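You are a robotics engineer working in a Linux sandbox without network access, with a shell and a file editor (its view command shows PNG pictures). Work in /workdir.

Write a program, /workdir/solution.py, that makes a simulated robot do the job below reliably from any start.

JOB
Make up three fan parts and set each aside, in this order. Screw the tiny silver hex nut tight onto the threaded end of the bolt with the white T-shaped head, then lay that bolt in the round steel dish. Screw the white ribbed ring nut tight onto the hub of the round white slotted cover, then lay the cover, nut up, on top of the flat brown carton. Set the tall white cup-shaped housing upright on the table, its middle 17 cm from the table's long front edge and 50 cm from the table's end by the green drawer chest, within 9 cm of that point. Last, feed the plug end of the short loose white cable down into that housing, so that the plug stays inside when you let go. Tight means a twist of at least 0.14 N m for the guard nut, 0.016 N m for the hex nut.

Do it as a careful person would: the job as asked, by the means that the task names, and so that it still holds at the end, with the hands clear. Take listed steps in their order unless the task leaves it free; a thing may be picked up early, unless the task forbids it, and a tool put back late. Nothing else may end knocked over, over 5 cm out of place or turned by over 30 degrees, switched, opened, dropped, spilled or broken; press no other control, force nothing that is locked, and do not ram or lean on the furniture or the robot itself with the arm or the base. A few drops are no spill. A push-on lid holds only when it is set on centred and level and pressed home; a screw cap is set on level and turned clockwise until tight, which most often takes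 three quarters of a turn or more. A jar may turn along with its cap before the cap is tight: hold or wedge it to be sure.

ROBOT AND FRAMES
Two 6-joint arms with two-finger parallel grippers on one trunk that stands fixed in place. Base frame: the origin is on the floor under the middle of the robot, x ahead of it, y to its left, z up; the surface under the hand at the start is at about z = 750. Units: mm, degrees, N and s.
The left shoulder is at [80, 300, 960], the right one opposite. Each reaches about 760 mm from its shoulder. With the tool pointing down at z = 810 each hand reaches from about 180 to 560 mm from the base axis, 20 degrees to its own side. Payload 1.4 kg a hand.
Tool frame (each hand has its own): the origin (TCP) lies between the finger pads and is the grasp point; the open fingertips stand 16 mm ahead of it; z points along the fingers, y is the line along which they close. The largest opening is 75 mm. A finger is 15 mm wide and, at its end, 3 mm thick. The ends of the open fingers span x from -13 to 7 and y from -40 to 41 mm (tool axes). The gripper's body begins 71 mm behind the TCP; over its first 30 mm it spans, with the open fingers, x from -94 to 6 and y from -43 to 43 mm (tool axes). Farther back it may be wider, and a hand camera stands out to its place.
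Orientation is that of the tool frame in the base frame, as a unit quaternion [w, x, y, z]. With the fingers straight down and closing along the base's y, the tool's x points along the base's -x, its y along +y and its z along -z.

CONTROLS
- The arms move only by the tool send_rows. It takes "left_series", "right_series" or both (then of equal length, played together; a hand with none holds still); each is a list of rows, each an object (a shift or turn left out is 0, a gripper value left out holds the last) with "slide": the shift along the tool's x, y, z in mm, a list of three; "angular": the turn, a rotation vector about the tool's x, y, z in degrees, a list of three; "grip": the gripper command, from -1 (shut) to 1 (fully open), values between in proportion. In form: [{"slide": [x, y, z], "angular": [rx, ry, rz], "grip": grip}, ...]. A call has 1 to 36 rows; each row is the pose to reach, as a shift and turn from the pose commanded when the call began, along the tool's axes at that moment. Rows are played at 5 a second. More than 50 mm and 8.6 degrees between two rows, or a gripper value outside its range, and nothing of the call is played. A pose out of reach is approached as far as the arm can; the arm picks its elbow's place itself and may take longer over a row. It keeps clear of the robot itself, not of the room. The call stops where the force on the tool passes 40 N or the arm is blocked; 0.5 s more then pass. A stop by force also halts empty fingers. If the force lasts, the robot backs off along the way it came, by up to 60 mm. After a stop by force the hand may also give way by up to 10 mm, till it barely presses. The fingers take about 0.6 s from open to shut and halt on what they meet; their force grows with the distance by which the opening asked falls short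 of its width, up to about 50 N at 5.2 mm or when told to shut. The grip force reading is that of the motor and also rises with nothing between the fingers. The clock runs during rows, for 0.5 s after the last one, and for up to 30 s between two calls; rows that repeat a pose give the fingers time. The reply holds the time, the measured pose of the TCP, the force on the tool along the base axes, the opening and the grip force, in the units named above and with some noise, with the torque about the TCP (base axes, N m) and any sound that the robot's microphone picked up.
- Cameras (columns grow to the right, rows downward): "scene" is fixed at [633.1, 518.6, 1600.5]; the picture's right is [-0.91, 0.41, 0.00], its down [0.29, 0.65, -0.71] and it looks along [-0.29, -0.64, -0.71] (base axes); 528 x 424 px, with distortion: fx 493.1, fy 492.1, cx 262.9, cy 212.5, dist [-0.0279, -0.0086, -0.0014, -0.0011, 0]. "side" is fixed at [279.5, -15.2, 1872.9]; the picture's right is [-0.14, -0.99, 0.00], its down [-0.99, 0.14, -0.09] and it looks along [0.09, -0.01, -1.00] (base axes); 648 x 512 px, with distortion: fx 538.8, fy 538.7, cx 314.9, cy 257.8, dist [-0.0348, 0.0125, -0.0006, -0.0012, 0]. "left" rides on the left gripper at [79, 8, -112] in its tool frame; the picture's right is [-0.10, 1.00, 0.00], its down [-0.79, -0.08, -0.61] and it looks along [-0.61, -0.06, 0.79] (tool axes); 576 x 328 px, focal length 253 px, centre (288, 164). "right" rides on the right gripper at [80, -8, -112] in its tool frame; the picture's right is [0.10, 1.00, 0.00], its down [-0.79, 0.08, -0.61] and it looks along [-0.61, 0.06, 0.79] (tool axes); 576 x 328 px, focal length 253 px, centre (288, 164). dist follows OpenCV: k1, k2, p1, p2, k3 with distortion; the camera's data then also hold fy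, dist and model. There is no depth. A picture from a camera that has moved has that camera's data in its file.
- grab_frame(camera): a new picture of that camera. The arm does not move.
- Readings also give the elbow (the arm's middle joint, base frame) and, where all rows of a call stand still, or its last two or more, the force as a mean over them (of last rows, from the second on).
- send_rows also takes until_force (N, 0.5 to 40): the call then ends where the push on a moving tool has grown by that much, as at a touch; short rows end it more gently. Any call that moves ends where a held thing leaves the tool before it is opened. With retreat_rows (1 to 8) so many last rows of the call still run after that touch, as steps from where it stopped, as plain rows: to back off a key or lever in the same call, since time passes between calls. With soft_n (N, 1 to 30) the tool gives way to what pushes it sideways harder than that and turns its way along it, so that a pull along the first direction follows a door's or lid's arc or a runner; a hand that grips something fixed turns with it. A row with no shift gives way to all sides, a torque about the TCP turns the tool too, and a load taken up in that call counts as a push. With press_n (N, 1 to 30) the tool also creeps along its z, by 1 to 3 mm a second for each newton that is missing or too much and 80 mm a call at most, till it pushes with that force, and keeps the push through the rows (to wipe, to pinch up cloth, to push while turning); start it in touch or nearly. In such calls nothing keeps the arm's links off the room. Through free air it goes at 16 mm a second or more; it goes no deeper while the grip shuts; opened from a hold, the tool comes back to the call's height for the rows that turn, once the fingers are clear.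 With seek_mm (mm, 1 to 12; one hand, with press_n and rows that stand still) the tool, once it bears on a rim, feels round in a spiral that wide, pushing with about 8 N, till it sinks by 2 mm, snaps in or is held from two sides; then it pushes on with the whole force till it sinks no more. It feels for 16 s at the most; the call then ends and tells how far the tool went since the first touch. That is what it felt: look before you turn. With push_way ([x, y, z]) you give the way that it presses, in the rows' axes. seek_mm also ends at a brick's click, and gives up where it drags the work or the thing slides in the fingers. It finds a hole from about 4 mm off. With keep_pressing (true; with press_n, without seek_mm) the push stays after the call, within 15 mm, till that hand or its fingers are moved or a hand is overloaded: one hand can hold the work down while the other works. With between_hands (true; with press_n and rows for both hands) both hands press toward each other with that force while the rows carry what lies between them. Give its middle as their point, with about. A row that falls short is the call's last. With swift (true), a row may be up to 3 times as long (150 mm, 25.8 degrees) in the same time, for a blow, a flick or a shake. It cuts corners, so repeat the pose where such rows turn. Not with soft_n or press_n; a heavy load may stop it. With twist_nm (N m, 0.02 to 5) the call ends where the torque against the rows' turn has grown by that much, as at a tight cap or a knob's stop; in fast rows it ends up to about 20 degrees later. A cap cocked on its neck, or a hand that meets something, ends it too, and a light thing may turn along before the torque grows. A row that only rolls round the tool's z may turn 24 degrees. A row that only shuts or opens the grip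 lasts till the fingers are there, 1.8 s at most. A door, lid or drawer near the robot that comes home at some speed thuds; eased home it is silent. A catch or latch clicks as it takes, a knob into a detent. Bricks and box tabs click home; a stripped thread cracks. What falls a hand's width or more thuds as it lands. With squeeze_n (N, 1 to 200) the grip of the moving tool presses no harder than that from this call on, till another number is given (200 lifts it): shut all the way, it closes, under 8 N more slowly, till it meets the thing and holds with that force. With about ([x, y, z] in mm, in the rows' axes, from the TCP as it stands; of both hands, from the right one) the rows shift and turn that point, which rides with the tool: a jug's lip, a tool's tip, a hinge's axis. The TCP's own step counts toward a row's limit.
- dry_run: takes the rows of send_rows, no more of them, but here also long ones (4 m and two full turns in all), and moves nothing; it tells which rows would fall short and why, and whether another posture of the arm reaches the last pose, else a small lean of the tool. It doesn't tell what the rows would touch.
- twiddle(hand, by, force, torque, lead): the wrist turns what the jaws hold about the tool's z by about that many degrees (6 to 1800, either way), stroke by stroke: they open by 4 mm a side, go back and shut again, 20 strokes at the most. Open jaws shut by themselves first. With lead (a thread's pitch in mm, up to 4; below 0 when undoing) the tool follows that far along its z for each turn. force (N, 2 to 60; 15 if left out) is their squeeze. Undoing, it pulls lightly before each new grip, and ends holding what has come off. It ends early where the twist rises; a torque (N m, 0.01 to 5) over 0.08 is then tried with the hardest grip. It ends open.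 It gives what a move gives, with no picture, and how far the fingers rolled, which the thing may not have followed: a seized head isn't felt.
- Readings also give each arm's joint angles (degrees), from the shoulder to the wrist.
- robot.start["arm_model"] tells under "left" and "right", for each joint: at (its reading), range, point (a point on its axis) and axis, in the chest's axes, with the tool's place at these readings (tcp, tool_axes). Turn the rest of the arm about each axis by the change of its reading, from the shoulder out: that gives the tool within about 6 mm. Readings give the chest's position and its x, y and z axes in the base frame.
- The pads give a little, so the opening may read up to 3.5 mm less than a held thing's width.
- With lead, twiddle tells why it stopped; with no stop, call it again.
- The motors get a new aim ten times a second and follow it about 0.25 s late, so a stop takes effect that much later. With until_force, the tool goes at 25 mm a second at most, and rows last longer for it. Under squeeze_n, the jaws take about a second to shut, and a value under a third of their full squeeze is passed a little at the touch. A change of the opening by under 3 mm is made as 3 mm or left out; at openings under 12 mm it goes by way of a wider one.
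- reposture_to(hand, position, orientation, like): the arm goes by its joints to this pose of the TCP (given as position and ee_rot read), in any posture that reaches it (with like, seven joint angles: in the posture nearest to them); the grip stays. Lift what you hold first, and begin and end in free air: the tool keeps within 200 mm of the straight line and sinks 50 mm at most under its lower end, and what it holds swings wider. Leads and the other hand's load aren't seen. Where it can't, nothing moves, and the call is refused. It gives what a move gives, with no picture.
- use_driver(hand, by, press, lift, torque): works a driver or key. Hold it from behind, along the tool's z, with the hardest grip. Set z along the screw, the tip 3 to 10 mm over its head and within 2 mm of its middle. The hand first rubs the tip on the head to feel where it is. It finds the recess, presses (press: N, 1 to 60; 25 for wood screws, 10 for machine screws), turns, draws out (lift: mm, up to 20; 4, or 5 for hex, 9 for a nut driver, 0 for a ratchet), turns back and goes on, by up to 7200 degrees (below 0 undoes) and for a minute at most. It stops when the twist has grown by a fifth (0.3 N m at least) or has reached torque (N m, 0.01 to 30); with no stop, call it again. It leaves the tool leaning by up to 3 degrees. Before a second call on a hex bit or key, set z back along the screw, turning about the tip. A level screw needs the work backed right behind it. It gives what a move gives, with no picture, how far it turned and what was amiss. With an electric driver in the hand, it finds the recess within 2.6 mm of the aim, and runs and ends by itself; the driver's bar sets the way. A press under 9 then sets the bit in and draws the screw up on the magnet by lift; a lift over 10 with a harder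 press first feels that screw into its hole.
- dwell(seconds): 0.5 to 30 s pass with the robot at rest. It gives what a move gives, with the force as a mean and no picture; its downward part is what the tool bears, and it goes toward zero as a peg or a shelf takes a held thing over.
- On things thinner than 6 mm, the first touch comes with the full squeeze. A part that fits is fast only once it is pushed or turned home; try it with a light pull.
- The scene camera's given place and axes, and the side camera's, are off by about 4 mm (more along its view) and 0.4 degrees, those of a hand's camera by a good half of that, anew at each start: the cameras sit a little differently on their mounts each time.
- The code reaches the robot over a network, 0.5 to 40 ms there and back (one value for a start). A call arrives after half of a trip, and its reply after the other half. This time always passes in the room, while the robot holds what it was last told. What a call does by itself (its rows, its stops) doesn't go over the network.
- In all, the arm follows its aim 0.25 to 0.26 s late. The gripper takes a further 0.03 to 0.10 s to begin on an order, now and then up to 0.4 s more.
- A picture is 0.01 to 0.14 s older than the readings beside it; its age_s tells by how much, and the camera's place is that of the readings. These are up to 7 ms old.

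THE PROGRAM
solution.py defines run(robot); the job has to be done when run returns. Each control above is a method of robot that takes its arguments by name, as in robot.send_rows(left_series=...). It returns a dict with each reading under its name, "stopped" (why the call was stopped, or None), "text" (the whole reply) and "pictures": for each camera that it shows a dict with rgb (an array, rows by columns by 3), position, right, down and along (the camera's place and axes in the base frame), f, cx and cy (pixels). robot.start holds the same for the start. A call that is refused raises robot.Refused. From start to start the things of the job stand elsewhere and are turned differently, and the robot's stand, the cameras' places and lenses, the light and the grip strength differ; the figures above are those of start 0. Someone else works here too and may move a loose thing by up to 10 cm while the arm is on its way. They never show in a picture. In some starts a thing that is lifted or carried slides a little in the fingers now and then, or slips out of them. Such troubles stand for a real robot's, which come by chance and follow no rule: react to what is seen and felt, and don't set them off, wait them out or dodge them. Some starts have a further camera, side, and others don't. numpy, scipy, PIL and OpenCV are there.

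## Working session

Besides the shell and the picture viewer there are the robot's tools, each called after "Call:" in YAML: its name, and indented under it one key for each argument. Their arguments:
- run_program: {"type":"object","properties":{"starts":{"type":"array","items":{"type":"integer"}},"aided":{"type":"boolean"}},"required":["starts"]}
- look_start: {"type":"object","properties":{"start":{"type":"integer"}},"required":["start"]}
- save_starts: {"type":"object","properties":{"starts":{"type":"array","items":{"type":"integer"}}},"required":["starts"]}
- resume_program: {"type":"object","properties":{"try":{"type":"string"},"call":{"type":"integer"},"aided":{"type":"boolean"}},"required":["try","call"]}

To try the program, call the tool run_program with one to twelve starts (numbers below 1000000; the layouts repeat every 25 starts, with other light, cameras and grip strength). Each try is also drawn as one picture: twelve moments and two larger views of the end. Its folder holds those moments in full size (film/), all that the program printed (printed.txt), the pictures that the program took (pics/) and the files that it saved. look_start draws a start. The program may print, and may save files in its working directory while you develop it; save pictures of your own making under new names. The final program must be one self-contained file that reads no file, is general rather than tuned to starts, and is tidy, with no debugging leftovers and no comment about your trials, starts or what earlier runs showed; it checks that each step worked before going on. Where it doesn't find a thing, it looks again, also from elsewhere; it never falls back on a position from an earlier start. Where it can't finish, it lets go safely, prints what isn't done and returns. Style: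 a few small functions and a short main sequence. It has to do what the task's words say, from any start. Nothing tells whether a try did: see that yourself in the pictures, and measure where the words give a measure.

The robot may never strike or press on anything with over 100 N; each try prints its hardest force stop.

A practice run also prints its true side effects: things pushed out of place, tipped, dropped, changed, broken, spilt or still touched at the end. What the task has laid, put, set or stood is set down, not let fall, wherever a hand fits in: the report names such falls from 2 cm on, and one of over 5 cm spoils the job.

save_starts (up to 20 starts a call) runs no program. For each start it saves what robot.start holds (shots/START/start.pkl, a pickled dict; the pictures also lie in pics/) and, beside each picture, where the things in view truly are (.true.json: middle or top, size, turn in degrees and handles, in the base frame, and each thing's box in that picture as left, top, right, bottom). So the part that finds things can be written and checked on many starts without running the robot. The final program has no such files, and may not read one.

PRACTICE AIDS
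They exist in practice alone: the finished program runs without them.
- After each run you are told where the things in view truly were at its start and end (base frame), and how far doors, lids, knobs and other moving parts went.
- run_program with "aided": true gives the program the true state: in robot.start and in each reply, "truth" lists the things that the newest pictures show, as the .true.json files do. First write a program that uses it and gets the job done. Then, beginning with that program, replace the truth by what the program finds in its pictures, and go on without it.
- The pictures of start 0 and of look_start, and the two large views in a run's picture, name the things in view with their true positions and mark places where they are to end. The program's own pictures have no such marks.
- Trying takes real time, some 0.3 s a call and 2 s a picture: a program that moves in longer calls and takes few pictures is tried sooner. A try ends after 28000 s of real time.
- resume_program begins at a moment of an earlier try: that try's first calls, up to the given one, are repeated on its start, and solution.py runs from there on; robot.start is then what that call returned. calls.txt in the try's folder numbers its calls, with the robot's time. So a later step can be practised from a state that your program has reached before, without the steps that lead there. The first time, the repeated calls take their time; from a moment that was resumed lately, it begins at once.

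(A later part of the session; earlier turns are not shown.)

```bash
cd /workdir && python3 -c "
import json,pickle,os
names=['wing bolt','hex nut','guard nut','front cover','motor cowl','cable plug','steel screw dish','flat carton',\"table's front leaf\"]
for n in names:
  print(n)
  for s in range(0,30):
    t=json.load(open(f'shots/{s}/pics/000_scene.true.json'))['things']
    for x in t:
        if x['name']==n: print('  ',s,x.get('centre',x.get('top')),x['size'],x['yaw'],x.get('tilt'))
" | head -300; python3 -c "import numpy,scipy,cv2,PIL;print(numpy.__version__,scipy.__version__,cv2.__version__,PIL.__version__)"
```

```text
wing bolt
   0 [310.0, 41.0, 755.0] [33.0, 12.0, 43.0] 0.0 96
   1 [310.0, 91.0, 755.0] [33.0, 12.0, 43.0] 0.0 96
   2 [360.0, 41.0, 755.0] [33.0, 12.0, 43.0] 0.0 96
   3 [410.0, 141.0, 755.0] [33.0, 12.0, 43.0] 0.0 96
   4 [310.0, 41.0, 755.0] [33.0, 12.0, 43.0] 0.0 96
   5 [360.0, 91.0, 755.0] [33.0, 12.0, 43.0] 0.0 96
   6 [460.0, -9.0, 755.0] [33.0, 12.0, 43.0] 0.0 96
   7 [310.0, -9.0, 755.0] [33.0, 12.0, 43.0] 0.0 96
   8 [410.0, 141.0, 755.0] [33.0, 12.0, 43.0] 0.0 96
   9 [360.0, 91.0, 755.0] [33.0, 12.0, 43.0] 0.0 96
   10 [360.0, 41.0, 755.0] [33.0, 12.0, 43.0] 0.0 96
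   11 [360.0, 91.0, 755.0] [33.0, 12.0, 43.0] 0.0 96
   12 [410.0, -9.0, 755.0] [33.0, 12.0, 43.0] 0.0 96
   13 [360.0, 41.0, 755.0] [33.0, 12.0, 43.0] 0.0 96
   14 [360.0, 141.0, 755.0] [33.0, 12.0, 43.0] 0.0 96
   15 [410.0, 41.0, 755.0] [33.0, 12.0, 43.0] 0.0 96
   16 [410.0, 141.0, 755.0] [33.0, 12.0, 43.0] 0.0 96
   17 [310.0, 91.0, 755.0] [33.0, 12.0, 43.0] 0.0 96
   18 [360.0, 91.0, 755.0] [33.0, 12.0, 43.0] 0.0 96
   19 [360.0, 91.0, 755.0] [33.0, 12.0, 43.0] 0.0 96
   20 [360.0, 141.0, 755.0] [33.0, 12.0, 43.0] 0.0 96
   21 [410.0, 41.0, 755.0] [33.0, 12.0, 43.0] 0.0 96
   22 [310.0, 41.0, 755.0] [33.0, 12.0, 43.0] 0.0 96
   23 [410.0, 41.0, 755.0] [33.0, 12.0, 43.0] 0.0 96
   24 [360.0, 91.0, 755.0] [33.0, 12.0, 43.0] 0.0 96
   25 [310.0, 41.0, 755.0] [33.0, 12.0, 43.0] 0.0 96
   26 [310.0, 91.0, 755.0] [33.0, 12.0, 43.0] 0.0 96
   27 [360.0, 41.0, 755.0] [33.0, 12.0, 43.0] 0.0 96
   28 [410.0, 141.0, 755.0] [33.0, 12.0, 43.0] 0.0 96
   29 [310.0, 41.0, 755.0] [33.0, 12.0, 43.0] 0.0 96
hex nut
   0 [310.0, -70.0, 753.0] [12.0, 11.0, 5.0] -90.0 0
   2 [360.0, -70.0, 753.0] [12.0, 11.0, 5.0] -90.0 0
   4 [310.0, -70.0, 753.0] [12.0, 11.0, 5.0] -90.0 0
   6 [460.0, -120.0, 753.0] [12.0, 11.0, 5.0] -90.0 0
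   7 [310.0, -120.0, 753.0] [12.0, 11.0, 5.0] -90.0 0
   9 [360.0, -20.0, 753.0] [12.0, 11.0, 5.0] -90.0 0
   10 [360.0, -70.0, 753.0] [12.0, 11.0, 5.0] -90.0 0
   11 [360.0, -20.0, 753.0] [12.0, 11.0, 5.0] -90.0 0
   12 [410.0, -120.0, 753.0] [12.0, 11.0, 5.0] -90.0 0
   13 [360.0, -70.0, 753.0] [12.0, 11.0, 5.0] -90.0 0
   15 [410.0, -70.0, 753.0] [12.0, 11.0, 5.0] -90.0 0
   17 [310.0, -20.0, 753.0] [12.0, 11.0, 5.0] -90.0 0
   18 [360.0, -20.0, 753.0] [12.0, 11.0, 5.0] -90.0 0
   19 [360.0, -20.0, 753.0] [12.0, 11.0, 5.0] -90.0 0
   20 [360.0, 30.0, 753.0] [12.0, 11.0, 5.0] -90.0 0
   21 [410.0, -70.0, 753.0] [12.0, 11.0, 5.0] -90.0 0
   22 [310.0, -70.0, 753.0] [12.0, 11.0, 5.0] -90.0 0
   23 [410.0, -70.0, 753.0] [12.0, 11.0, 5.0] -90.0 0
   24 [360.0, -20.0, 753.0] [12.0, 11.0, 5.0] -90.0 0
   25 [310.0, -70.0, 753.0] [12.0, 11.0, 5.0] -90.0 0
   26 [310.0, -20.0, 753.0] [12.0, 11.0, 5.0] -90.0 0
   27 [360.0, -70.0, 753.0] [12.0, 11.0, 5.0] -90.0 0
   29 [310.0, -70.0, 753.0] [12.0, 11.0, 5.0] -90.0 0
guard nut
   0 [390.0, -50.0, 757.0] [47.0, 45.0, 14.0] -90.0 0
   2 [440.0, -50.0, 757.0] [47.0, 45.0, 14.0] -90.0 0
   4 [390.0, -50.0, 757.0] [47.0, 45.0, 14.0] -90.0 0
   5 [440.0, 0.0, 757.0] [47.0, 45.0, 14.0] -90.0 0
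   6 [540.0, -100.0, 757.0] [47.0, 45.0, 14.0] -90.0 0
   7 [390.0, -100.0, 757.0] [47.0, 45.0, 14.0] -90.0 0
   10 [440.0, -50.0, 757.0] [47.0, 45.0, 14.0] -90.0 0
   12 [490.0, -100.0, 757.0] [47.0, 45.0, 14.0] -90.0 0
   13 [440.0, -50.0, 757.0] [47.0, 45.0, 14.0] -90.0 0
   14 [440.0, 50.0, 757.0] [47.0, 45.0, 14.0] -90.0 0
   15 [490.0, -50.0, 757.0] [47.0, 45.0, 14.0] -90.0 0
   16 [490.0, 50.0, 757.0] [47.0, 45.0, 14.0] -90.0 0
   18 [440.0, 0.0, 757.0] [47.0, 45.0, 14.0] -90.0 0
   19 [440.0, 0.0, 757.0] [47.0, 45.0, 14.0] -90.0 0
   20 [440.0, 50.0, 757.0] [47.0, 45.0, 14.0] -90.0 0
   21 [490.0, -50.0, 757.0] [47.0, 45.0, 14.0] -90.0 0
   22 [390.0, -50.0, 757.0] [47.0, 45.0, 14.0] -90.0 0
   23 [490.0, -50.0, 757.0] [47.0, 45.0, 14.0] -90.0 0
   24 [440.0, 0.0, 757.0] [47.0, 45.0, 14.0] -90.0 0
   25 [390.0, -50.0, 757.0] [47.0, 45.0, 14.0] -90.0 0
   27 [440.0, -50.0, 757.0] [47.0, 45.0, 14.0] -90.0 0
   29 [390.0, -50.0, 757.0] [47.0, 45.0, 14.0] -90.0 0
front cover
   0 [343.0, -184.0, 765.0] [129.0, 119.0, 30.0] -136.0 0
   1 [359.0, -120.0, 765.0] [129.0, 119.0, 30.0] -180.0 0
   2 [346.0, -174.0, 765.0] [129.0, 119.0, 30.0] -155.0 0
   3 [350.0, -72.0, 765.0] [129.0, 119.0, 30.0] 107.0 0
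   4 [351.0, -208.0, 765.0] [129.0, 119.0, 30.0] 89.0 0
   5 [401.0, -139.0, 765.0] [129.0, 119.0, 30.0] -110.0 0
   6 [485.0, -273.0, 765.0] [129.0, 119.0, 30.0] -7.0 0
   7 [327.0, -238.0, 765.0] [129.0, 119.0, 30.0] -132.0 0
   8 [439.0, -122.0, 765.0] [129.0, 119.0, 30.0] -78.0 0
   9 [410.0, -181.0, 765.0] [129.0, 119.0, 30.0] -1.0 0
   10 [313.0, -215.0, 765.0] [129.0, 119.0, 30.0] -103.0 0
   11 [388.0, -142.0, 765.0] [129.0, 119.0, 30.0] -70.0 0
   12 [482.0, -225.0, 765.0] [129.0, 119.0, 30.0] 180.0 0
   13 [361.0, -186.0, 765.0] [129.0, 119.0, 30.0] 157.0 0
   14 [390.0, -73.0, 765.0] [129.0, 119.0, 30.0] -5.0 0
   15 [439.0, -209.0, 765.0] [129.0, 119.0, 30.0] -58.0 0
   16 [387.0, -105.0, 765.0] [129.0, 119.0, 30.0] 59.0 0
   17 [289.0, -118.0, 765.0] [129.0, 119.0, 30.0] 180.0 0
   18 [356.0, -192.0, 765.0] [129.0, 119.0, 30.0] -98.0 0
   19 [408.0, -130.0, 765.0] [129.0, 119.0, 30.0] 92.0 0
   20 [407.0, -111.0, 765.0] [129.0, 119.0, 30.0] 83.0 0
   21 [479.0, -155.0, 765.0] [129.0, 119.0, 30.0] 179.0 0
   22 [280.0, -222.0, 765.0] [129.0, 119.0, 30.0] 93.0 0
   23 [381.0, -221.0, 765.0] [129.0, 119.0, 30.0] -151.0 0
   24 [315.0, -144.0, 765.0] [129.0, 119.0, 30.0] 21.0 0
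   25 [343.0, -184.0, 765.0] [129.0, 119.0, 30.0] -136.0 0
   26 [359.0, -120.0, 765.0] [129.0, 119.0, 30.0] -180.0 0
   27 [346.0, -174.0, 765.0] [129.0, 119.0, 30.0] -155.0 0
   28 [350.0, -72.0, 765.0] [129.0, 119.0, 30.0] 107.0 0
   29 [351.0, -208.0, 765.0] [129.0, 119.0, 30.0] 89.0 0
motor cowl
   0 [546.0, -222.0, 831.0] [126.0, 119.0, 162.0] -150.0 0
   1 [546.0, -172.0, 831.0] [126.0, 119.0, 162.0] -150.0 0
   2 [596.0, -222.0, 831.0] [126.0, 119.0, 162.0] -150.0 0
   3 [646.0, -122.0, 831.0] [126.0, 119.0, 162.0] -150.0 0
   4 [546.0, -222.0, 831.0] [126.0, 119.0, 162.0] -150.0 0
   5 [596.0, -172.0, 831.0] [126.0, 119.0, 162.0] -150.0 0
   6 [696.0, -272.0, 831.0] [126.0, 119.0, 162.0] -150.0 0
   7 [546.0, -272.0, 831.0] [126.0, 119.0, 162.0] -150.0 0
   8 [646.0, -122.0, 831.0] [126.0, 119.0, 162.0] -150.0 0
   9 [596.0, -172.0, 831.0] [126.0, 119.0, 162.0] -150.0 0
   10 [596.0, -222.0, 831.0] [126.0, 119.0, 162.0] -150.0 0
   11 [596.0, -172.0, 831.0] [126.0, 119.0, 162.0] -150.0 0
   12 [646.0, -272.0, 831.0] [126.0, 119.0, 162.0] -150.0 0
   13 [596.0, -222.0, 831.0] [126.0, 119.0, 162.0] -150.0 0
   14 [596.0, -122.0, 831.0] [126.0, 119.0, 162.0] -150.0 0
   15 [646.0, -222.0, 831.0] [126.0, 119.0, 162.0] -150.0 0
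   16 [646.0, -122.0, 831.0] [126.0, 119.0, 162.0] -150.0 0
   17 [546.0, -172.0, 831.0] [126.0, 119.0, 162.0] -150.0 0
   18 [596.0, -172.0, 831.0] [126.0, 119.0, 162.0] -150.0 0
   19 [596.0, -172.0, 831.0] [126.0, 119.0, 162.0] -150.0 0
   20 [596.0, -122.0, 831.0] [126.0, 119.0, 162.0] -150.0 0
   21 [646.0, -222.0, 831.0] [126.0, 119.0, 162.0] -150.0 0
   22 [546.0, -222.0, 831.0] [126.0, 119.0, 162.0] -150.0 0
   23 [646.0, -222.0, 831.0] [126.0, 119.0, 162.0] -150.0 0
   24 [596.0, -172.0, 831.0] [126.0, 119.0, 162.0] -150.0 0
   25 [546.0, -222.0, 831.0] [126.0, 119.0, 162.0] -150.0 0
   26 [546.0, -172.0, 831.0] [126.0, 119.0, 162.0] -150.0 0
   27 [596.0, -222.0, 831.0] [126.0, 119.0, 162.0] -150.0 0
   28 [646.0, -122.0, 831.0] [126.0, 119.0, 162.0] -150.0 0
   29 [546.0, -222.0, 831.0] [126.0, 119.0, 162.0] -150.0 0
cable plug
   0 [387.0, -392.0, 753.0] [33.0, 11.0, 6.0] 80.0 0
   1 [337.0, -399.0, 753.0] [33.0, 11.0, 6.0] 43.0 0
   2 [455.0, -260.0, 753.0] [33.0, 11.0, 6.0] 102.0 1
   3 [322.0, -183.0, 756.0] [33.0, 11.0, 6.0] -132.0 92
   4 [335.0, -356.0, 753.0] [33.0, 11.0, 6.0] 74.0 0
   5 [279.0, -165.0, 753.0] [33.0, 11.0, 6.0] 116.0 2
   6 [407.0, -502.0, 753.0] [33.0, 11.0, 6.0] 147.0 2
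   7 [216.0, -423.0, 753.0] [33.0, 11.0, 6.0] -85.0 0
   8 [301.0, -159.0, 753.0] [33.0, 11.0, 6.0] -64.0 0
   9 [248.0, -369.0, 753.0] [33.0, 11.0, 6.0] 72.0 0
   10 [444.0, -388.0, 753.0] [33.0, 11.0, 6.0] 104.0 0
   11 [430.0, -287.0, 753.0] [33.0, 11.0, 6.0] 72.0 0
   12 [385.0, -491.0, 753.0] [33.0, 11.0, 6.0] 108.0 0
   13 [420.0, -360.0, 753.0] [33.0, 11.0, 6.0] 52.0 0
   14 [279.0, -210.0, 753.0] [33.0, 11.0, 6.0] 116.0 2
   15 [393.0, -361.0, 753.0] [33.0, 11.0, 6.0] 102.0 0
   16 [443.0, -277.0, 753.0] [33.0, 11.0, 6.0] 27.0 0
   17 [380.0, -348.0, 753.0] [33.0, 11.0, 6.0] -133.0 0
   18 [470.0, -288.0, 753.0] [33.0, 11.0, 6.0] -94.0 0
   19 [468.0, -284.0, 753.0] [33.0, 11.0, 6.0] -118.0 0
   20 [342.0, -291.0, 753.0] [33.0, 11.0, 6.0] 32.0 0
   21 [395.0, -384.0, 753.0] [33.0, 11.0, 6.0] -94.0 0
   22 [295.0, -436.0, 753.0] [33.0, 11.0, 6.0] 129.0 0
   23 [448.0, -332.0, 753.0] [33.0, 11.0, 6.0] 4.0 0
   24 [396.0, -305.0, 753.0] [33.0, 11.0, 6.0] 159.0 0
   25 [387.0, -392.0, 753.0] [33.0, 11.0, 6.0] 80.0 0
   26 [337.0, -399.0, 753.0] [33.0, 11.0, 6.0] 43.0 0
   27 [455.0, -260.0, 753.0] [33.0, 11.0, 6.0] 102.0 1
   28 [322.0, -183.0, 756.0] [33.0, 11.0, 6.0] -132.0 92
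   29 [335.0, -356.0, 753.0] [33.0, 11.0, 6.0] 74.0 0
steel screw dish
   0 [570.0, 0.0, 751.0] [64.0, 64.0] -90.0 None
   1 [570.0, 50.0, 751.0] [64.0, 64.0] -90.0 None
   2 [620.0, 0.0, 751.0] [64.0, 64.0] -90.0 None
   3 [670.0, 100.0, 751.0] [64.0, 64.0] -90.0 None
   4 [570.0, 0.0, 751.0] [64.0, 64.0] -90.0 None
   5 [620.0, 50.0, 751.0] [64.0, 64.0] -90.0 None
   6 [705.0, -108.0, 751.0] [64.0, 64.0] -91.0 None
   7 [570.0, -50.0, 751.0] [64.0, 64.0] -90.0 None
   7 [570.0, -50.0, 760.0] [116.0, 113.0, 20.0] -90.0 0
   8 [654.0, 30.0, 751.0] [64.0, 64.0] 180.0 None
   9 [620.0, 50.0, 751.0] [64.0, 64.0] -90.0 None
   10 [620.0, 0.0, 751.0] [64.0, 64.0] -90.0 None
   11 [678.0, -16.0, 751.0] [64.0, 64.0] 4.0 None
   12 [670.0, -50.0, 751.0] [64.0, 64.0] -90.0 None
   13 [620.0, 0.0, 751.0] [64.0, 64.0] -90.0 None
   14 [620.0, 100.0, 751.0] [64.0, 64.0] -90.0 None
   15 [670.0, 0.0, 751.0] [64.0, 64.0] -90.0 None
   16 [670.0, 100.0, 751.0] [64.0, 64.0] -90.0 None
   17 [570.0, 50.0, 751.0] [64.0, 64.0] -90.0 None
   18 [636.0, -10.0, 751.0] [64.0, 64.0] 179.0 None
   19 [620.0, 50.0, 751.0] [64.0, 64.0] -90.0 None
   20 [620.0, 100.0, 751.0] [64.0, 64.0] -90.0 None
   21 [670.0, 0.0, 751.0] [64.0, 64.0] -90.0 None
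   22 [570.0, 0.0, 751.0] [64.0, 64.0] -90.0 None
   23 [670.0, 0.0, 751.0] [64.0, 64.0] -90.0 None
   24 [620.0, 50.0, 751.0] [64.0, 64.0] -90.0 None
   25 [570.0, 0.0, 751.0] [64.0, 64.0] -90.0 None
   26 [570.0, 50.0, 751.0] [64.0, 64.0] -90.0 None
   27 [620.0, 0.0, 751.0] [64.0, 64.0] -90.0 None
   28 [670.0, 100.0, 751.0] [64.0, 64.0] -90.0 None
   29 [570.0, 0.0, 751.0] [64.0, 64.0] -90.0 None
flat carton
   0 [350.0, 190.0, 775.0] [270.0, 150.0, 50.0] 0.0 0
   1 [350.0, 240.0, 775.0] [270.0, 150.0, 50.0] 0.0 0
   2 [400.0, 190.0, 775.0] [270.0, 150.0, 50.0] 0.0 0
   3 [450.0, 290.0, 775.0] [270.0, 150.0, 50.0] 0.0 0
   4 [350.0, 190.0, 775.0] [270.0, 150.0, 50.0] 0.0 0
   5 [400.0, 240.0, 775.0] [270.0, 150.0, 50.0] 0.0 0
   6 [500.0, 140.0, 775.0] [270.0, 150.0, 50.0] 0.0 0
   7 [350.0, 140.0, 775.0] [270.0, 150.0, 50.0] 0.0 0
   8 [406.0, 274.0, 775.0] [270.0, 150.0, 50.0] 2.0 0
   9 [400.0, 240.0, 775.0] [270.0, 150.0, 50.0] 0.0 0
   10 [400.0, 190.0, 775.0] [270.0, 150.0, 50.0] 0.0 0
   11 [400.0, 240.0, 775.0] [270.0, 150.0, 50.0] 0.0 0
   12 [450.0, 140.0, 775.0] [270.0, 150.0, 50.0] 0.0 0
   13 [400.0, 190.0, 775.0] [270.0, 150.0, 50.0] 0.0 0
   14 [400.0, 290.0, 775.0] [270.0, 150.0, 50.0] 0.0 0
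   15 [450.0, 190.0, 775.0] [270.0, 150.0, 50.0] 0.0 0
   16 [450.0, 290.0, 775.0] [270.0, 150.0, 50.0] 0.0 0
   17 [350.0, 240.0, 775.0] [270.0, 150.0, 50.0] 0.0 0
   18 [400.0, 240.0, 775.0] [270.0, 150.0, 50.0] 0.0 0
   19 [400.0, 240.0, 775.0] [270.0, 150.0, 50.0] 0.0 0
   20 [400.0, 290.0, 775.0] [270.0, 150.0, 50.0] 0.0 0
   21 [450.0, 190.0, 775.0] [270.0, 150.0, 50.0] 0.0 0
   22 [350.0, 190.0, 775.0] [270.0, 150.0, 50.0] 0.0 0
   23 [450.0, 190.0, 775.0] [270.0, 150.0, 50.0] 0.0 0
   24 [400.0, 240.0, 775.0] [270.0, 150.0, 50.0] 0.0 0
   25 [350.0, 190.0, 775.0] [270.0, 150.0, 50.0] 0.0 0
   26 [350.0, 240.0, 775.0] [270.0, 150.0, 50.0] 0.0 0
   27 [400.0, 190.0, 775.0] [270.0, 150.0, 50.0] 0.0 0
   28 [450.0, 290.0, 775.0] [270.0, 150.0, 50.0] 0.0 0
   29 [350.0, 190.0, 775.0] [270.0, 150.0, 50.0] 0.0 0
table's front leaf
   0 [310.0, -30.0, 750.0] [420.0, 230.0] -90.0 None
   1 [310.0, 20.0, 750.0] [420.0, 230.0] -90.0 None
   2 [360.0, -30.0, 750.0] [420.0, 230.0] -90.0 None
   3 [410.0, 70.0, 750.0] [420.0, 230.0] -90.0 None
   4 [310.0, -30.0, 750.0] [420.0, 230.0] -90.0 None
   5 [360.0, 20.0, 750.0] [420.0, 230.0] -90.0 None
   6 [460.0, -80.0, 750.0] [420.0, 230.0] -90.0 None
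   7 [310.0, -80.0, 750.0] [420.0, 230.0] -90.0 None
   8 [410.0, 70.0, 750.0] [420.0, 230.0] -90.0 None
   9 [360.0, 20.0, 750.0] [420.0, 230.0] -90.0 None
   10 [360.0, -30.0, 750.0] [420.0, 230.0] -90.0 None
   11 [360.0, 20.0, 750.0] [420.0, 230.0] -90.0 None
   12 [410.0, -80.0, 750.0] [420.0, 230.0] -90.0 None
   13 [360.0, -30.0, 750.0] [420.0, 230.0] -90.0 None
   14 [360.0, 70.0, 750.0] [420.0, 230.0] -90.0 None
   15 [410.0, -30.0, 750.0] [420.0, 230.0] -90.0 None
   16 [410.0, 70.0, 750.0] [420.0, 230.0] -90.0 None
   17 [310.0, 20.0, 750.0] [420.0, 230.0] -90.0 None
   18 [360.0, 20.0, 750.0] [420.0, 230.0] -90.0 None
   19 [360.0, 20.0, 750.0] [420.0, 230.0] -90.0 None
   20 [360.0, 70.0, 750.0] [420.0, 230.0] -90.0 None
   21 [410.0, -30.0, 750.0] [420.0, 230.0] -90.0 None
   22 [310.0, -30.0, 750.0] [420.0, 230.0] -90.0 None
   23 [410.0, -30.0, 750.0] [420.0, 230.0] -90.0 None
   24 [360.0, 20.0, 750.0] [420.0, 230.0] -90.0 None
   25 [310.0, -30.0, 750.0] [420.0, 230.0] -90.0 None
   26 [310.0, 20.0, 750.0] [420.0, 230.0] -90.0 None
   27 [360.0, -30.0, 750.0] [420.0, 230.0] -90.0 None
   28 [410.0, 70.0, 750.0] [420.0, 230.0] -90.0 None
   29 [310.0, -30.0, 750.0] [420.0, 230.0] -90.0 None
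2.3.5 1.16.1 4.12.0 12.3.0
```

```bash
cd /workdir && mkdir -p v && cat > mont.py <<'E'
import cv2,numpy as np,sys
def mont(ims,cols,labels=None):
    h=max(i.shape[0] for i in ims);w=max(i.shape[1] for i in ims)
    rows=(len(ims)+cols-1)//cols
    M=np.zeros((rows*h,cols*w,3),np.uint8)
    for k,i in enumerate(ims):
        if i.ndim==2:i=cv2.cvtColor(i,cv2.COLOR_GRAY2BGR)
        r,c=divmod(k,cols);M[r*h:r*h+i.shape[0],c*w:c*w+i.shape[1]]=i
        if labels: cv2.putText(M,str(labels[k]),(c*w+4,r*h+16),0,0.55,(0,255,255),1,cv2.LINE_AA)
    return M
E
python3 -c "
from mont import *
import pickle
for s in range(40):
    d=pickle.load(open(f'shots/{s}/start.pkl','rb'))
    print(s,list(d['pictures']),d['pictures']['scene']['position'],d['pictures']['scene']['along'],d['pictures']['scene']['rgb'].shape,round(d['pictures']['scene']['f']),d['left_position'],d['right_position'],d['pictures']['left']['rgb'].shape,d['pictures']['left']['f'])
for k in range(3):
  ss=range(k*9,k*9+9)
  cv2.imwrite(f'v/m{k}.png',mont([cv2.imread(f'shots/{s}/pics/000_scene.png') for s in ss],3,list(ss)))
"
```

```text
0 ['scene', 'right', 'left', 'side'] [ 633.1  518.6 1600.5] [-0.2882 -0.6447 -0.708 ] (424, 528, 3) 493 [399.5, 301.1, 884.9] [396.9, -300.1, 883.5] (328, 576, 3) 253.0
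1 ['scene', 'right', 'left', 'side'] [ 783.8 -471.2 1640.5] [-0.4411  0.4281 -0.7888] (424, 528, 3) 493 [396.9, 303.0, 885.2] [397.5, -299.8, 884.2] (328, 576, 3) 253.0
2 ['scene', 'right', 'left', 'side'] [ 855.2 -440.2 1595.2] [-0.4469  0.4144 -0.7928] (424, 528, 3) 454 [394.1, 300.5, 891.0] [398.6, -300.2, 885.0] (328, 576, 3) 253.0
3 ['scene', 'right', 'left', 'side'] [ 887.7 -402.2 1587.2] [-0.4381  0.449  -0.7788] (424, 528, 3) 486 [397.8, 303.3, 885.2] [399.6, -300.5, 884.7] (328, 576, 3) 253.0
4 ['scene', 'right', 'left', 'side'] [ 761.2 -548.  1555.1] [-0.4099  0.5208 -0.7489] (424, 528, 3) 483 [398.0, 300.9, 885.5] [397.8, -300.0, 884.4] (328, 576, 3) 253.0
5 ['scene', 'right', 'left', 'side'] [ 802.5 -266.3 1684. ] [-0.4049  0.2606 -0.8764] (424, 528, 3) 433 [398.5, 300.8, 884.9] [396.9, -302.7, 884.5] (328, 576, 3) 253.0
6 ['scene', 'right', 'left', 'side'] [ 271.   395.3 1739.9] [ 0.2278 -0.5485 -0.8045] (424, 528, 3) 428 [396.8, 299.5, 885.3] [397.5, -299.4, 884.2] (328, 576, 3) 253.0
7 ['scene', 'right', 'left', 'side'] [  374.4 -1158.5  1626.7] [ 0.0443  0.7973 -0.6019] (424, 528, 3) 552 [399.4, 303.1, 886.7] [397.1, -302.8, 884.7] (328, 576, 3) 253.0
8 ['scene', 'right', 'left', 'side'] [ 798.  -466.8 1619.1] [-0.3534  0.4935 -0.7947] (424, 528, 3) 508 [397.4, 303.0, 885.4] [398.4, -301.5, 884.1] (328, 576, 3) 253.0
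9 ['scene', 'right', 'left', 'side'] [ 806.2  539.2 1546.9] [-0.4336 -0.62   -0.6539] (424, 528, 3) 518 [398.8, 298.1, 898.6] [398.0, -303.1, 884.0] (328, 576, 3) 253.0
10 ['scene', 'right', 'left', 'side'] [ 825.8  392.3 1621.7] [-0.4499 -0.5092 -0.7337] (424, 528, 3) 538 [393.3, 299.9, 887.5] [397.9, -303.7, 883.9] (328, 576, 3) 253.0
11 ['scene', 'right', 'left', 'side'] [ 833.4  469.3 1560.5] [-0.4728 -0.5579 -0.6821] (424, 528, 3) 507 [397.3, 297.3, 885.6] [398.4, -302.4, 884.8] (328, 576, 3) 253.0
12 ['scene', 'right', 'left', 'side'] [ 863.1 -726.7 2026.5] [-0.31    0.4381 -0.8438] (424, 528, 3) 552 [397.0, 301.0, 885.7] [398.4, -300.4, 884.6] (328, 576, 3) 253.0
13 ['scene', 'right', 'left', 'side'] [ 677.2  550.5 1561. ] [-0.3212 -0.6711 -0.6681] (424, 528, 3) 492 [398.0, 297.8, 885.6] [397.5, -300.3, 884.3] (328, 576, 3) 253.0
14 ['scene', 'right', 'left', 'side'] [ 349.3 -682.3 1969.7] [ 0.0441  0.5236 -0.8508] (424, 528, 3) 552 [396.2, 299.9, 885.7] [397.5, -302.9, 884.6] (328, 576, 3) 253.0
15 ['scene', 'right', 'left', 'side'] [ 888.3  590.2 1404.7] [-0.4794 -0.7283 -0.4896] (424, 528, 3) 502 [393.4, 304.0, 890.9] [396.8, -302.8, 884.6] (328, 576, 3) 253.0
16 ['scene', 'right', 'left', 'side'] [ 852.1  488.7 1595.6] [-0.4424 -0.5329 -0.7213] (424, 528, 3) 494 [396.7, 301.2, 885.2] [397.2, -299.7, 884.2] (328, 576, 3) 253.0
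17 ['scene', 'right', 'left', 'side'] [  501.6 -1068.7  2222.2] [-0.0814  0.5805 -0.8102] (424, 528, 3) 552 [393.7, 299.7, 887.9] [398.1, -299.4, 884.6] (328, 576, 3) 253.0
18 ['scene', 'right', 'left', 'side'] [ 794.3 -585.1 1458.3] [-0.3865  0.6373 -0.6667] (424, 528, 3) 494 [394.0, 298.3, 890.2] [397.7, -302.3, 884.1] (328, 576, 3) 253.0
19 ['scene', 'right', 'left', 'side'] [ 814.2 -511.8 1521.1] [-0.4082  0.5494 -0.7291] (424, 528, 3) 499 [398.1, 297.5, 893.3] [398.9, -300.1, 888.5] (328, 576, 3) 253.0
20 ['scene', 'right', 'left', 'side'] [ 840.4  475.  1585.8] [-0.4837 -0.5146 -0.708 ] (424, 528, 3) 498 [398.2, 300.5, 885.8] [398.5, -303.1, 884.5] (328, 576, 3) 253.0
21 ['scene', 'right', 'left', 'side'] [ 761.9 -508.7 1672.1] [-0.2994  0.4505 -0.8411] (424, 528, 3) 474 [396.2, 297.5, 886.1] [397.7, -301.7, 884.1] (328, 576, 3) 253.0
22 ['scene', 'right', 'left', 'side'] [ 616.   368.2 1726. ] [-0.2905 -0.4593 -0.8394] (424, 528, 3) 537 [399.0, 297.5, 884.7] [395.8, -303.1, 884.2] (328, 576, 3) 253.0
23 ['scene', 'right', 'left', 'side'] [ 822.6  417.2 1637.7] [-0.3976 -0.531  -0.7483] (424, 528, 3) 535 [397.9, 302.9, 885.3] [396.7, -299.7, 884.0] (328, 576, 3) 253.0
24 ['scene', 'right', 'left', 'side'] [ 824.1  530.8 1495.5] [-0.4712 -0.6305 -0.6168] (424, 528, 3) 498 [398.5, 298.1, 885.3] [396.6, -302.6, 883.9] (328, 576, 3) 253.0
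25 ['scene', 'right', 'left', 'side'] [ 741.1  418.2 1626.7] [-0.4172 -0.5299 -0.7384] (424, 528, 3) 537 [399.7, 301.1, 885.0] [397.1, -300.5, 883.3] (328, 576, 3) 253.0
26 ['scene', 'right', 'left', 'side'] [ 461.5  869.2 1814.1] [-0.0558 -0.7071 -0.7049] (424, 528, 3) 552 [397.2, 299.5, 884.5] [397.1, -301.2, 883.7] (328, 576, 3) 253.0
27 ['scene', 'right', 'left', 'side'] [ 740.2  374.5 1703.5] [-0.3561 -0.4765 -0.8038] (424, 528, 3) 546 [393.4, 300.6, 888.6] [398.9, -300.8, 884.9] (328, 576, 3) 253.0
28 ['scene', 'right', 'left', 'side'] [ 835.  -298.3 1683.6] [-0.3757  0.3317 -0.8654] (424, 528, 3) 452 [397.5, 302.5, 884.7] [399.2, -299.8, 884.0] (328, 576, 3) 253.0
29 ['scene', 'right', 'left', 'side'] [  293.7 -1886.   2016.3] [ 0.0348  0.8446 -0.5342] (424, 528, 3) 552 [397.1, 299.4, 885.1] [397.6, -299.9, 884.2] (328, 576, 3) 253.0
30 ['scene', 'right', 'left', 'side'] [ 820.5 -337.6 1639.8] [-0.4197  0.3423 -0.8407] (424, 528, 3) 439 [398.9, 299.4, 885.1] [397.2, -302.7, 884.3] (328, 576, 3) 253.0
31 ['scene', 'right', 'left', 'side'] [ 856.8 -806.4 1491.7] [-0.3929  0.6587 -0.6416] (424, 528, 3) 517 [396.6, 301.3, 884.8] [397.1, -303.1, 884.5] (328, 576, 3) 253.0
32 ['scene', 'right', 'left', 'side'] [  433.6 -1119.9  1684.8] [-0.0133  0.7592 -0.6507] (424, 528, 3) 552 [398.5, 303.1, 885.2] [397.3, -303.0, 884.7] (328, 576, 3) 253.0
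33 ['scene', 'right', 'left', 'side'] [ 833.9  605.2 1514.5] [-0.4402 -0.6558 -0.6133] (424, 528, 3) 524 [396.7, 297.5, 885.3] [398.8, -300.8, 884.8] (328, 576, 3) 253.0
34 ['scene', 'right', 'left', 'side'] [ 759.6 -471.4 1689.2] [-0.377   0.4113 -0.8299] (424, 528, 3) 484 [395.1, 300.0, 895.3] [398.0, -302.9, 884.0] (328, 576, 3) 253.0
35 ['scene', 'right', 'left', 'side'] [ 810.5  312.2 1684.4] [-0.4278 -0.4242 -0.7981] (424, 528, 3) 544 [393.5, 303.0, 888.5] [398.2, -298.9, 884.4] (328, 576, 3) 253.0
36 ['scene', 'right', 'left', 'side'] [ 692.2  513.7 1608.1] [-0.3311 -0.5964 -0.7312] (424, 528, 3) 508 [397.5, 297.2, 885.6] [398.5, -302.4, 884.9] (328, 576, 3) 253.0
37 ['scene', 'right', 'left', 'side'] [ 903.2 -439.1 1726.1] [-0.4667  0.2589 -0.8457] (424, 528, 3) 472 [397.0, 299.4, 885.9] [398.4, -298.3, 884.9] (328, 576, 3) 253.0
38 ['scene', 'right', 'left', 'side'] [ 820.8  462.7 1558.4] [-0.4528 -0.5875 -0.6706] (424, 528, 3) 525 [397.7, 299.4, 885.5] [397.6, -299.9, 884.2] (328, 576, 3) 253.0
39 ['scene', 'right', 'left', 'side'] [ 212.9  760.7 1408.3] [ 0.2583 -0.7927 -0.5522] (424, 528, 3) 378 [396.5, 297.4, 886.4] [397.7, -297.3, 884.1] (328, 576, 3) 253.0
```

View /workdir/v/m0.png

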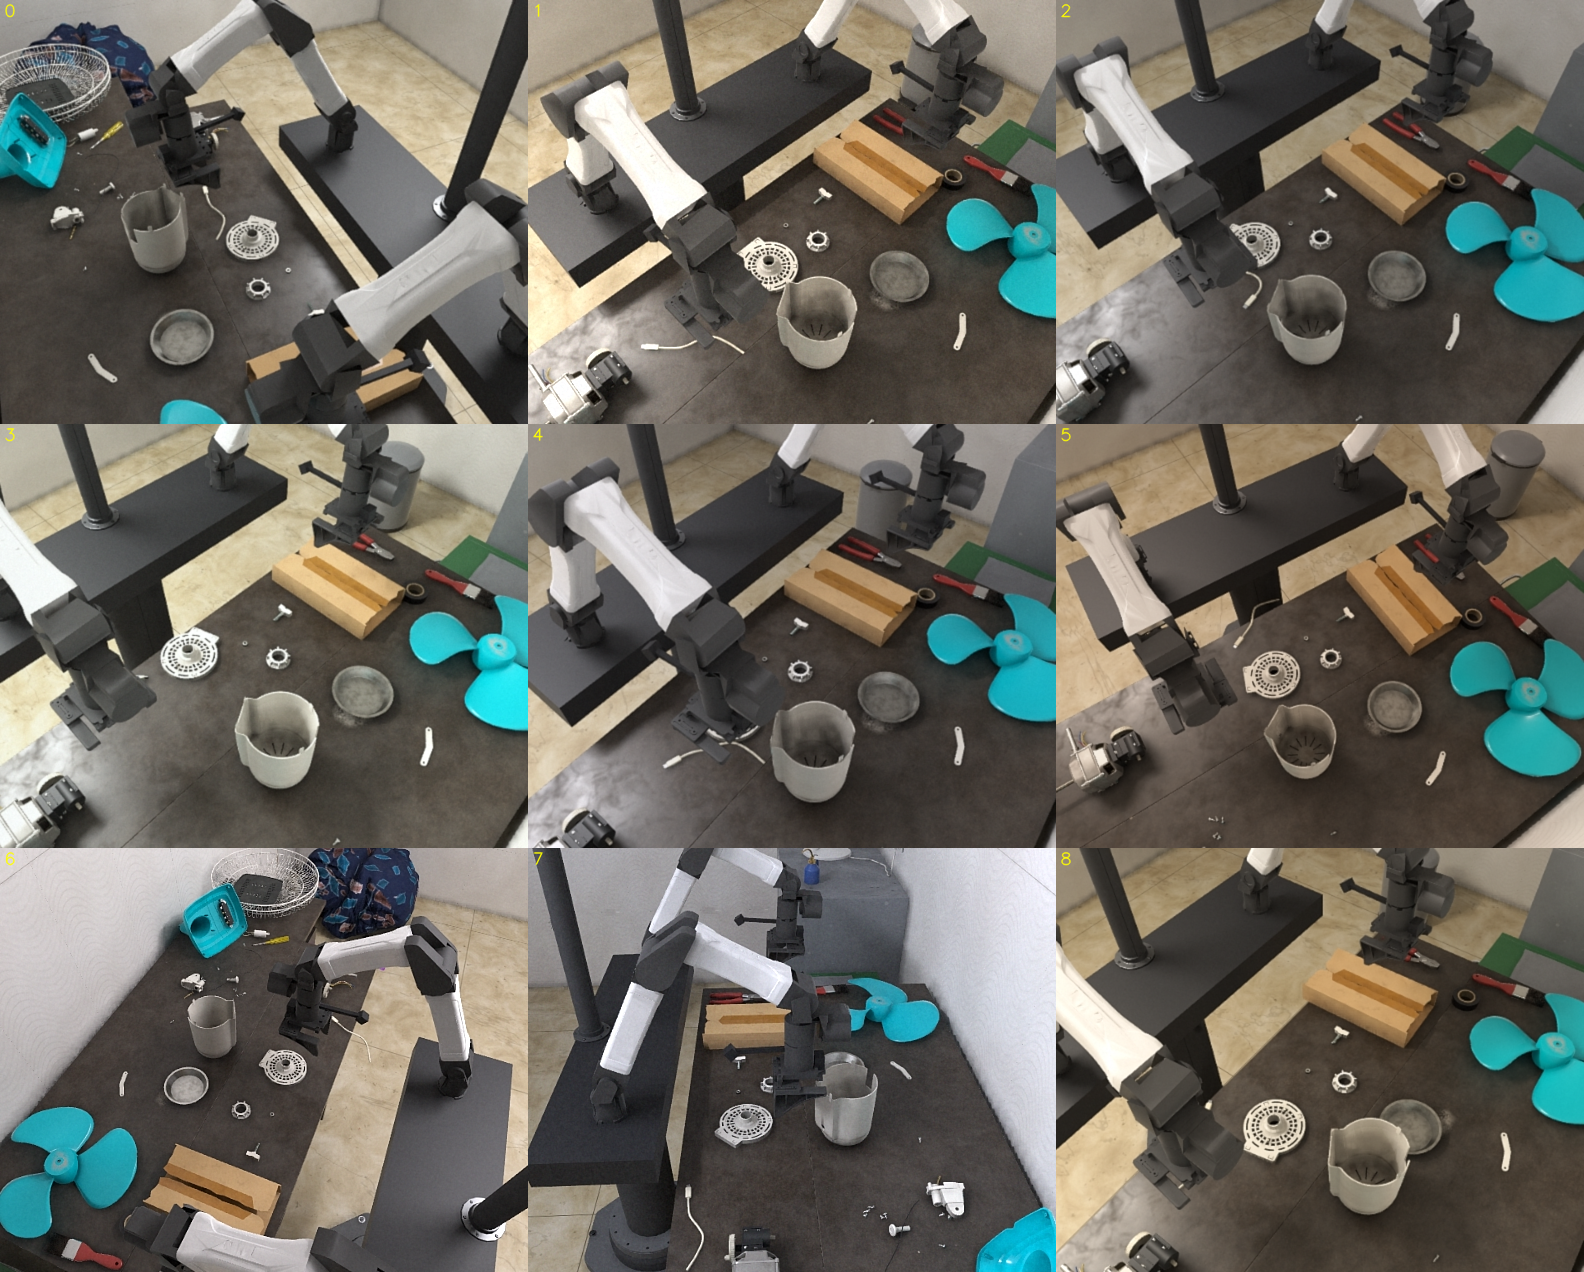

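```bash
cd /workdir && python3 -c "
from mont import *
import pickle
for s in range(0,40,3):
    d=pickle.load(open(f'shots/{s}/start.pkl','rb'))
    print(s,d['pictures']['side']['position'],d['pictures']['side']['along'],d['pictures']['side']['rgb'].shape,round(d['pictures']['side']['f']))
ss=[1,3,6,8,11,12]
cv2.imwrite(f'v/s0.png',mont([cv2.imread(f'shots/{s}/pics/000_side.png') for s in ss],3,list(ss)))
ss=[0,1,2,3,6,8]
cv2.imwrite(f'v/h0.png',mont([cv2.imread(f'shots/{s}/pics/000_right.png') for s in ss],3,list(ss)))
"
```

```text
0 [ 279.5  -15.2 1872.9] [ 0.0897 -0.0125 -0.9959] (512, 648, 3) 539
3 [ 165.2 -154.5 1783.8] [ 0.3211  0.1957 -0.9266] (512, 648, 3) 664
6 [ 620.2  -39.4 2265.8] [-0.0995 -0.0735 -0.9923] (512, 648, 3) 675
9 [ 326.4   38.4 1886.2] [ 0.0694 -0.1025 -0.9923] (512, 648, 3) 519
12 [ 723.7  -53.  1876.2] [-0.2685 -0.0621 -0.9613] (512, 648, 3) 675
15 [ 228.3   81.9 1828.8] [ 0.2813 -0.1394 -0.9495] (512, 648, 3) 472
18 [ 414.5  154.8 1831.9] [-0.0245 -0.1648 -0.986 ] (512, 648, 3) 638
21 [ 167.8   72.9 1815.5] [ 0.3429 -0.1355 -0.9296] (512, 648, 3) 479
24 [ 298.4   -4.4 1836.4] [ 0.1221  0.0024 -0.9925] (512, 648, 3) 551
27 [ 208.    -5.8 1847.6] [ 0.2278 -0.003  -0.9737] (512, 648, 3) 542
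30 [ 313.6   20.4 1836.6] [ 0.1149 -0.0272 -0.993 ] (512, 648, 3) 499
33 [ 285.7 -178.7 1825.4] [ 0.1508  0.1721 -0.9735] (512, 648, 3) 664
36 [ 301.2   99.9 1827.4] [ 0.15   -0.1386 -0.9789] (512, 648, 3) 474
39 [ 145.3   99.6 1811.2] [ 0.3073 -0.1088 -0.9454] (512, 648, 3) 482
```

View /workdir/v/s0.png

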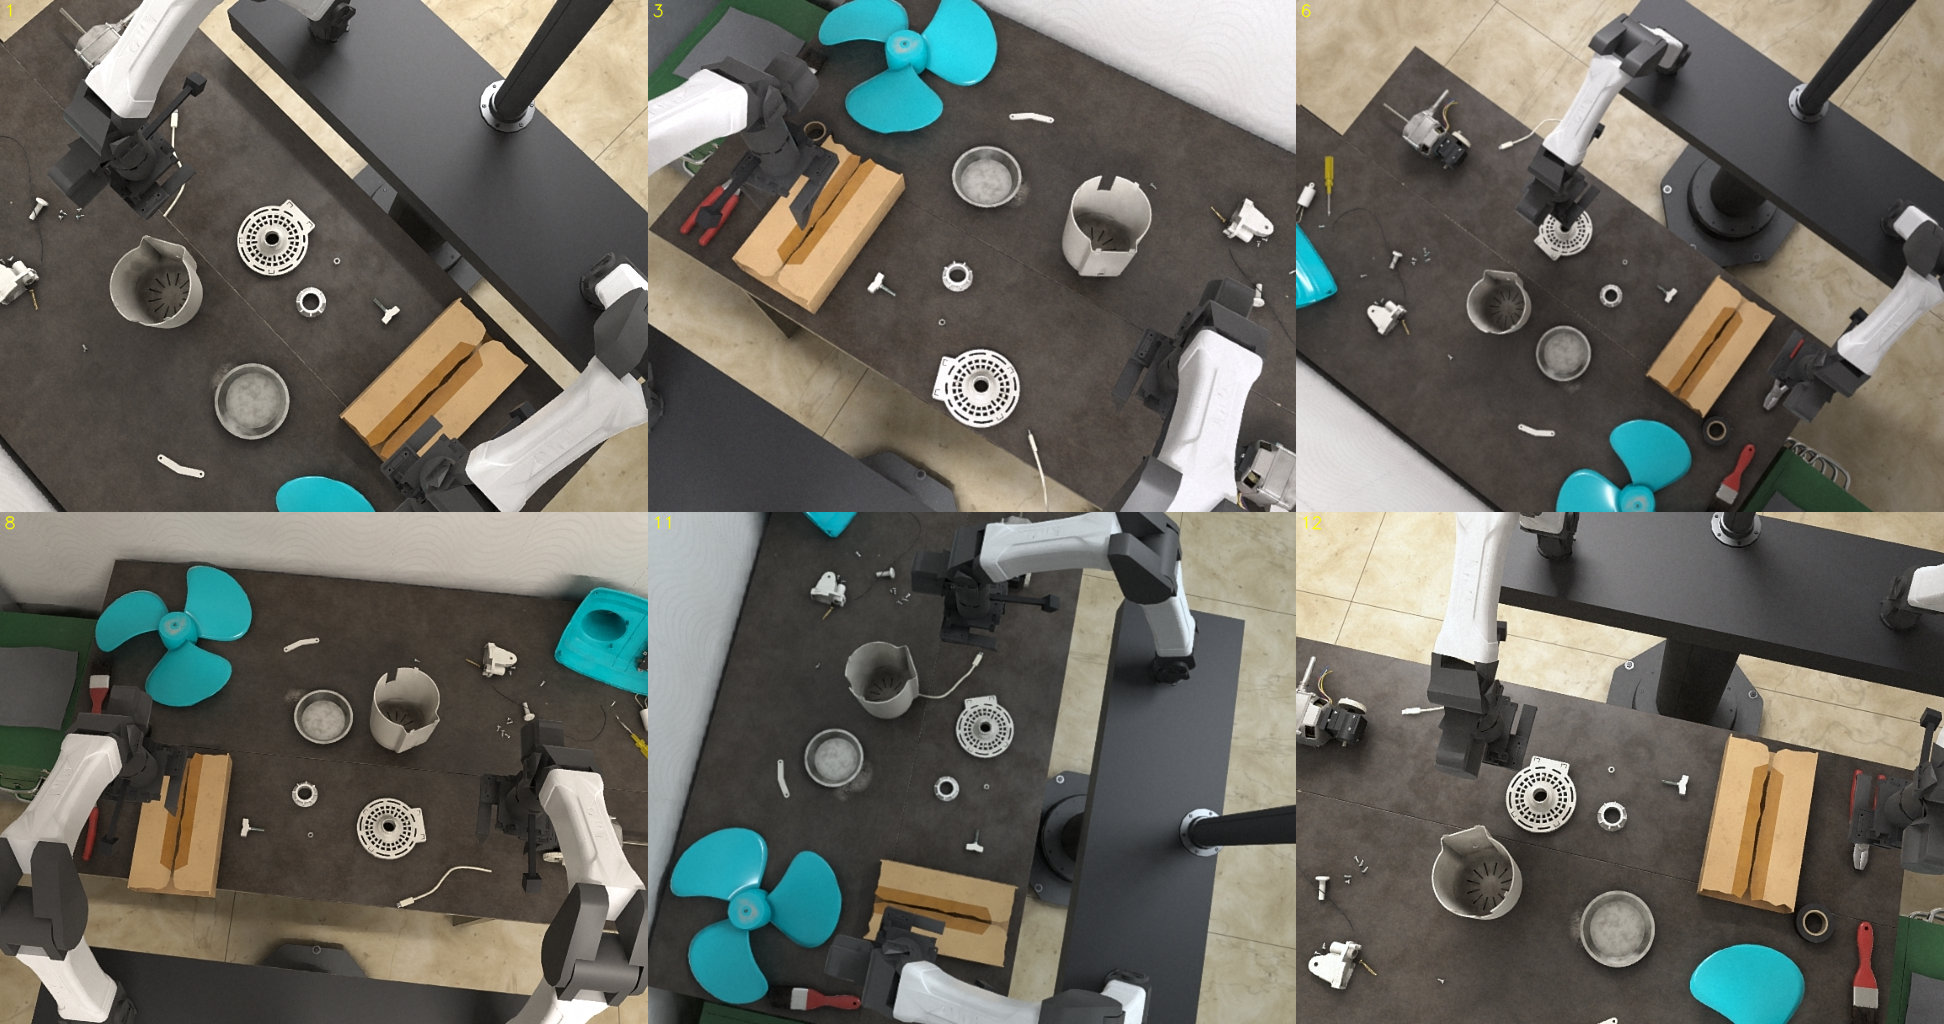

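View /workdir/v/h0.png

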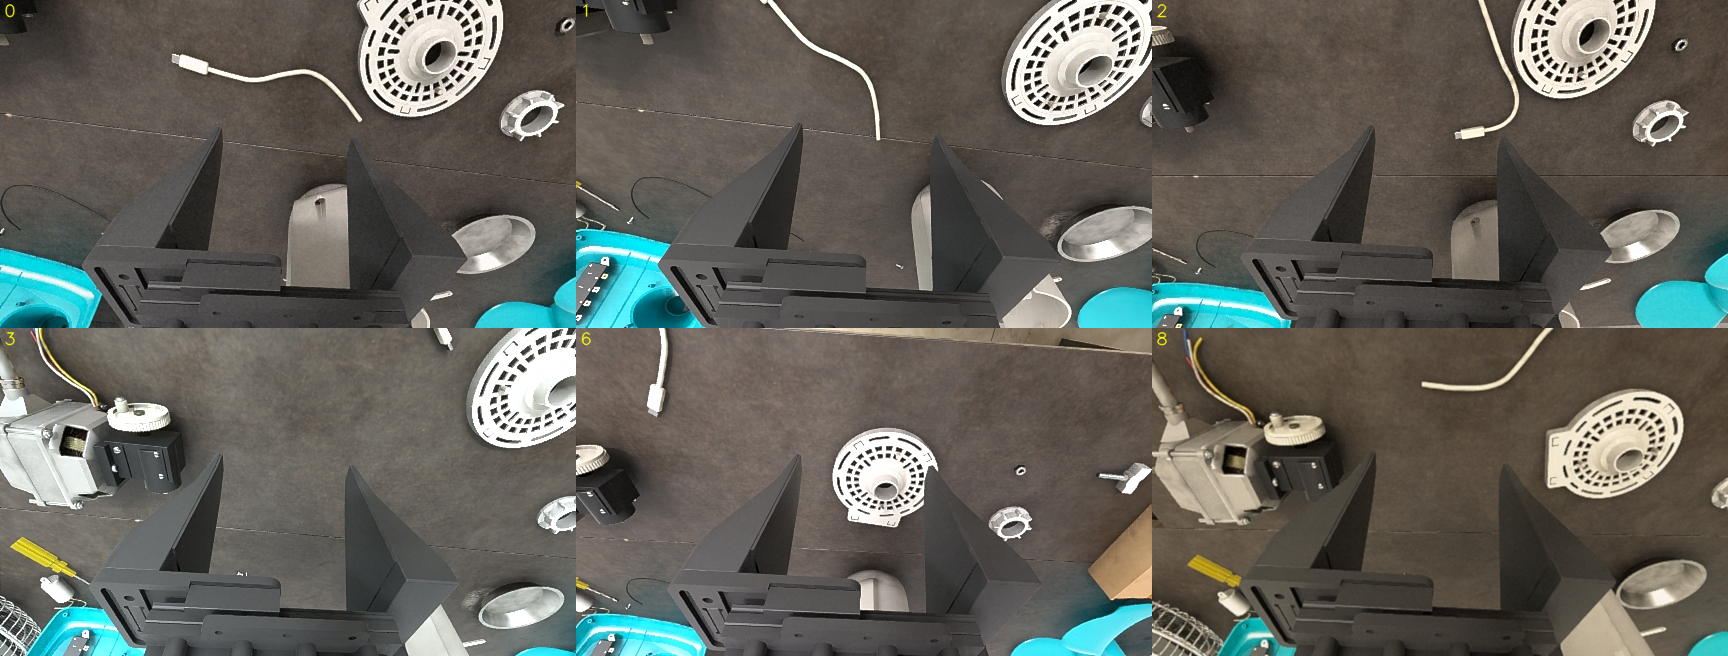

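```bash
cd /workdir && python3 -c "
from mont import *
import json
for name,fn in [('wing bolt','b'),('guard nut','g'),('front cover','c'),('motor cowl','w')]:
  ims=[];lab=[]
  for s in range(40):
    for cam in ['left','right','side']:
      t=json.load(open(f'shots/{s}/pics/000_{cam}.true.json'))['things']
      for x in t:
        if x['name']==name and 'box' in x:
          l,tp,r,b=x['box']
          im=cv2.imread(f'shots/{s}/pics/000_{cam}.png')
          if l<3 or tp<3 or r>im.shape[1]-3 or b>im.shape[0]-3: continue
          cx,cy=(l+r)//2,(tp+b)//2; h=max(r-l,b-tp)//2+6
          c=cv2.getRectSubPix(im,(2*h,2*h),(cx,cy))
          ims.append((h,cv2.resize(c,(320,320),interpolation=cv2.INTER_CUBIC),f'{s}{cam}'))
  ims.sort(key=lambda a:-a[0])
  ims=ims[:5]
  cv2.imwrite(f'v/z{fn}.png',mont([i[1] for i in ims],5,[i[2] for i in ims]))
cv2.imwrite('v/z.png',np.vstack([cv2.imread(f'v/z{f}.png') for f in 'bgcw']))
"
```

```text
(no output)
```

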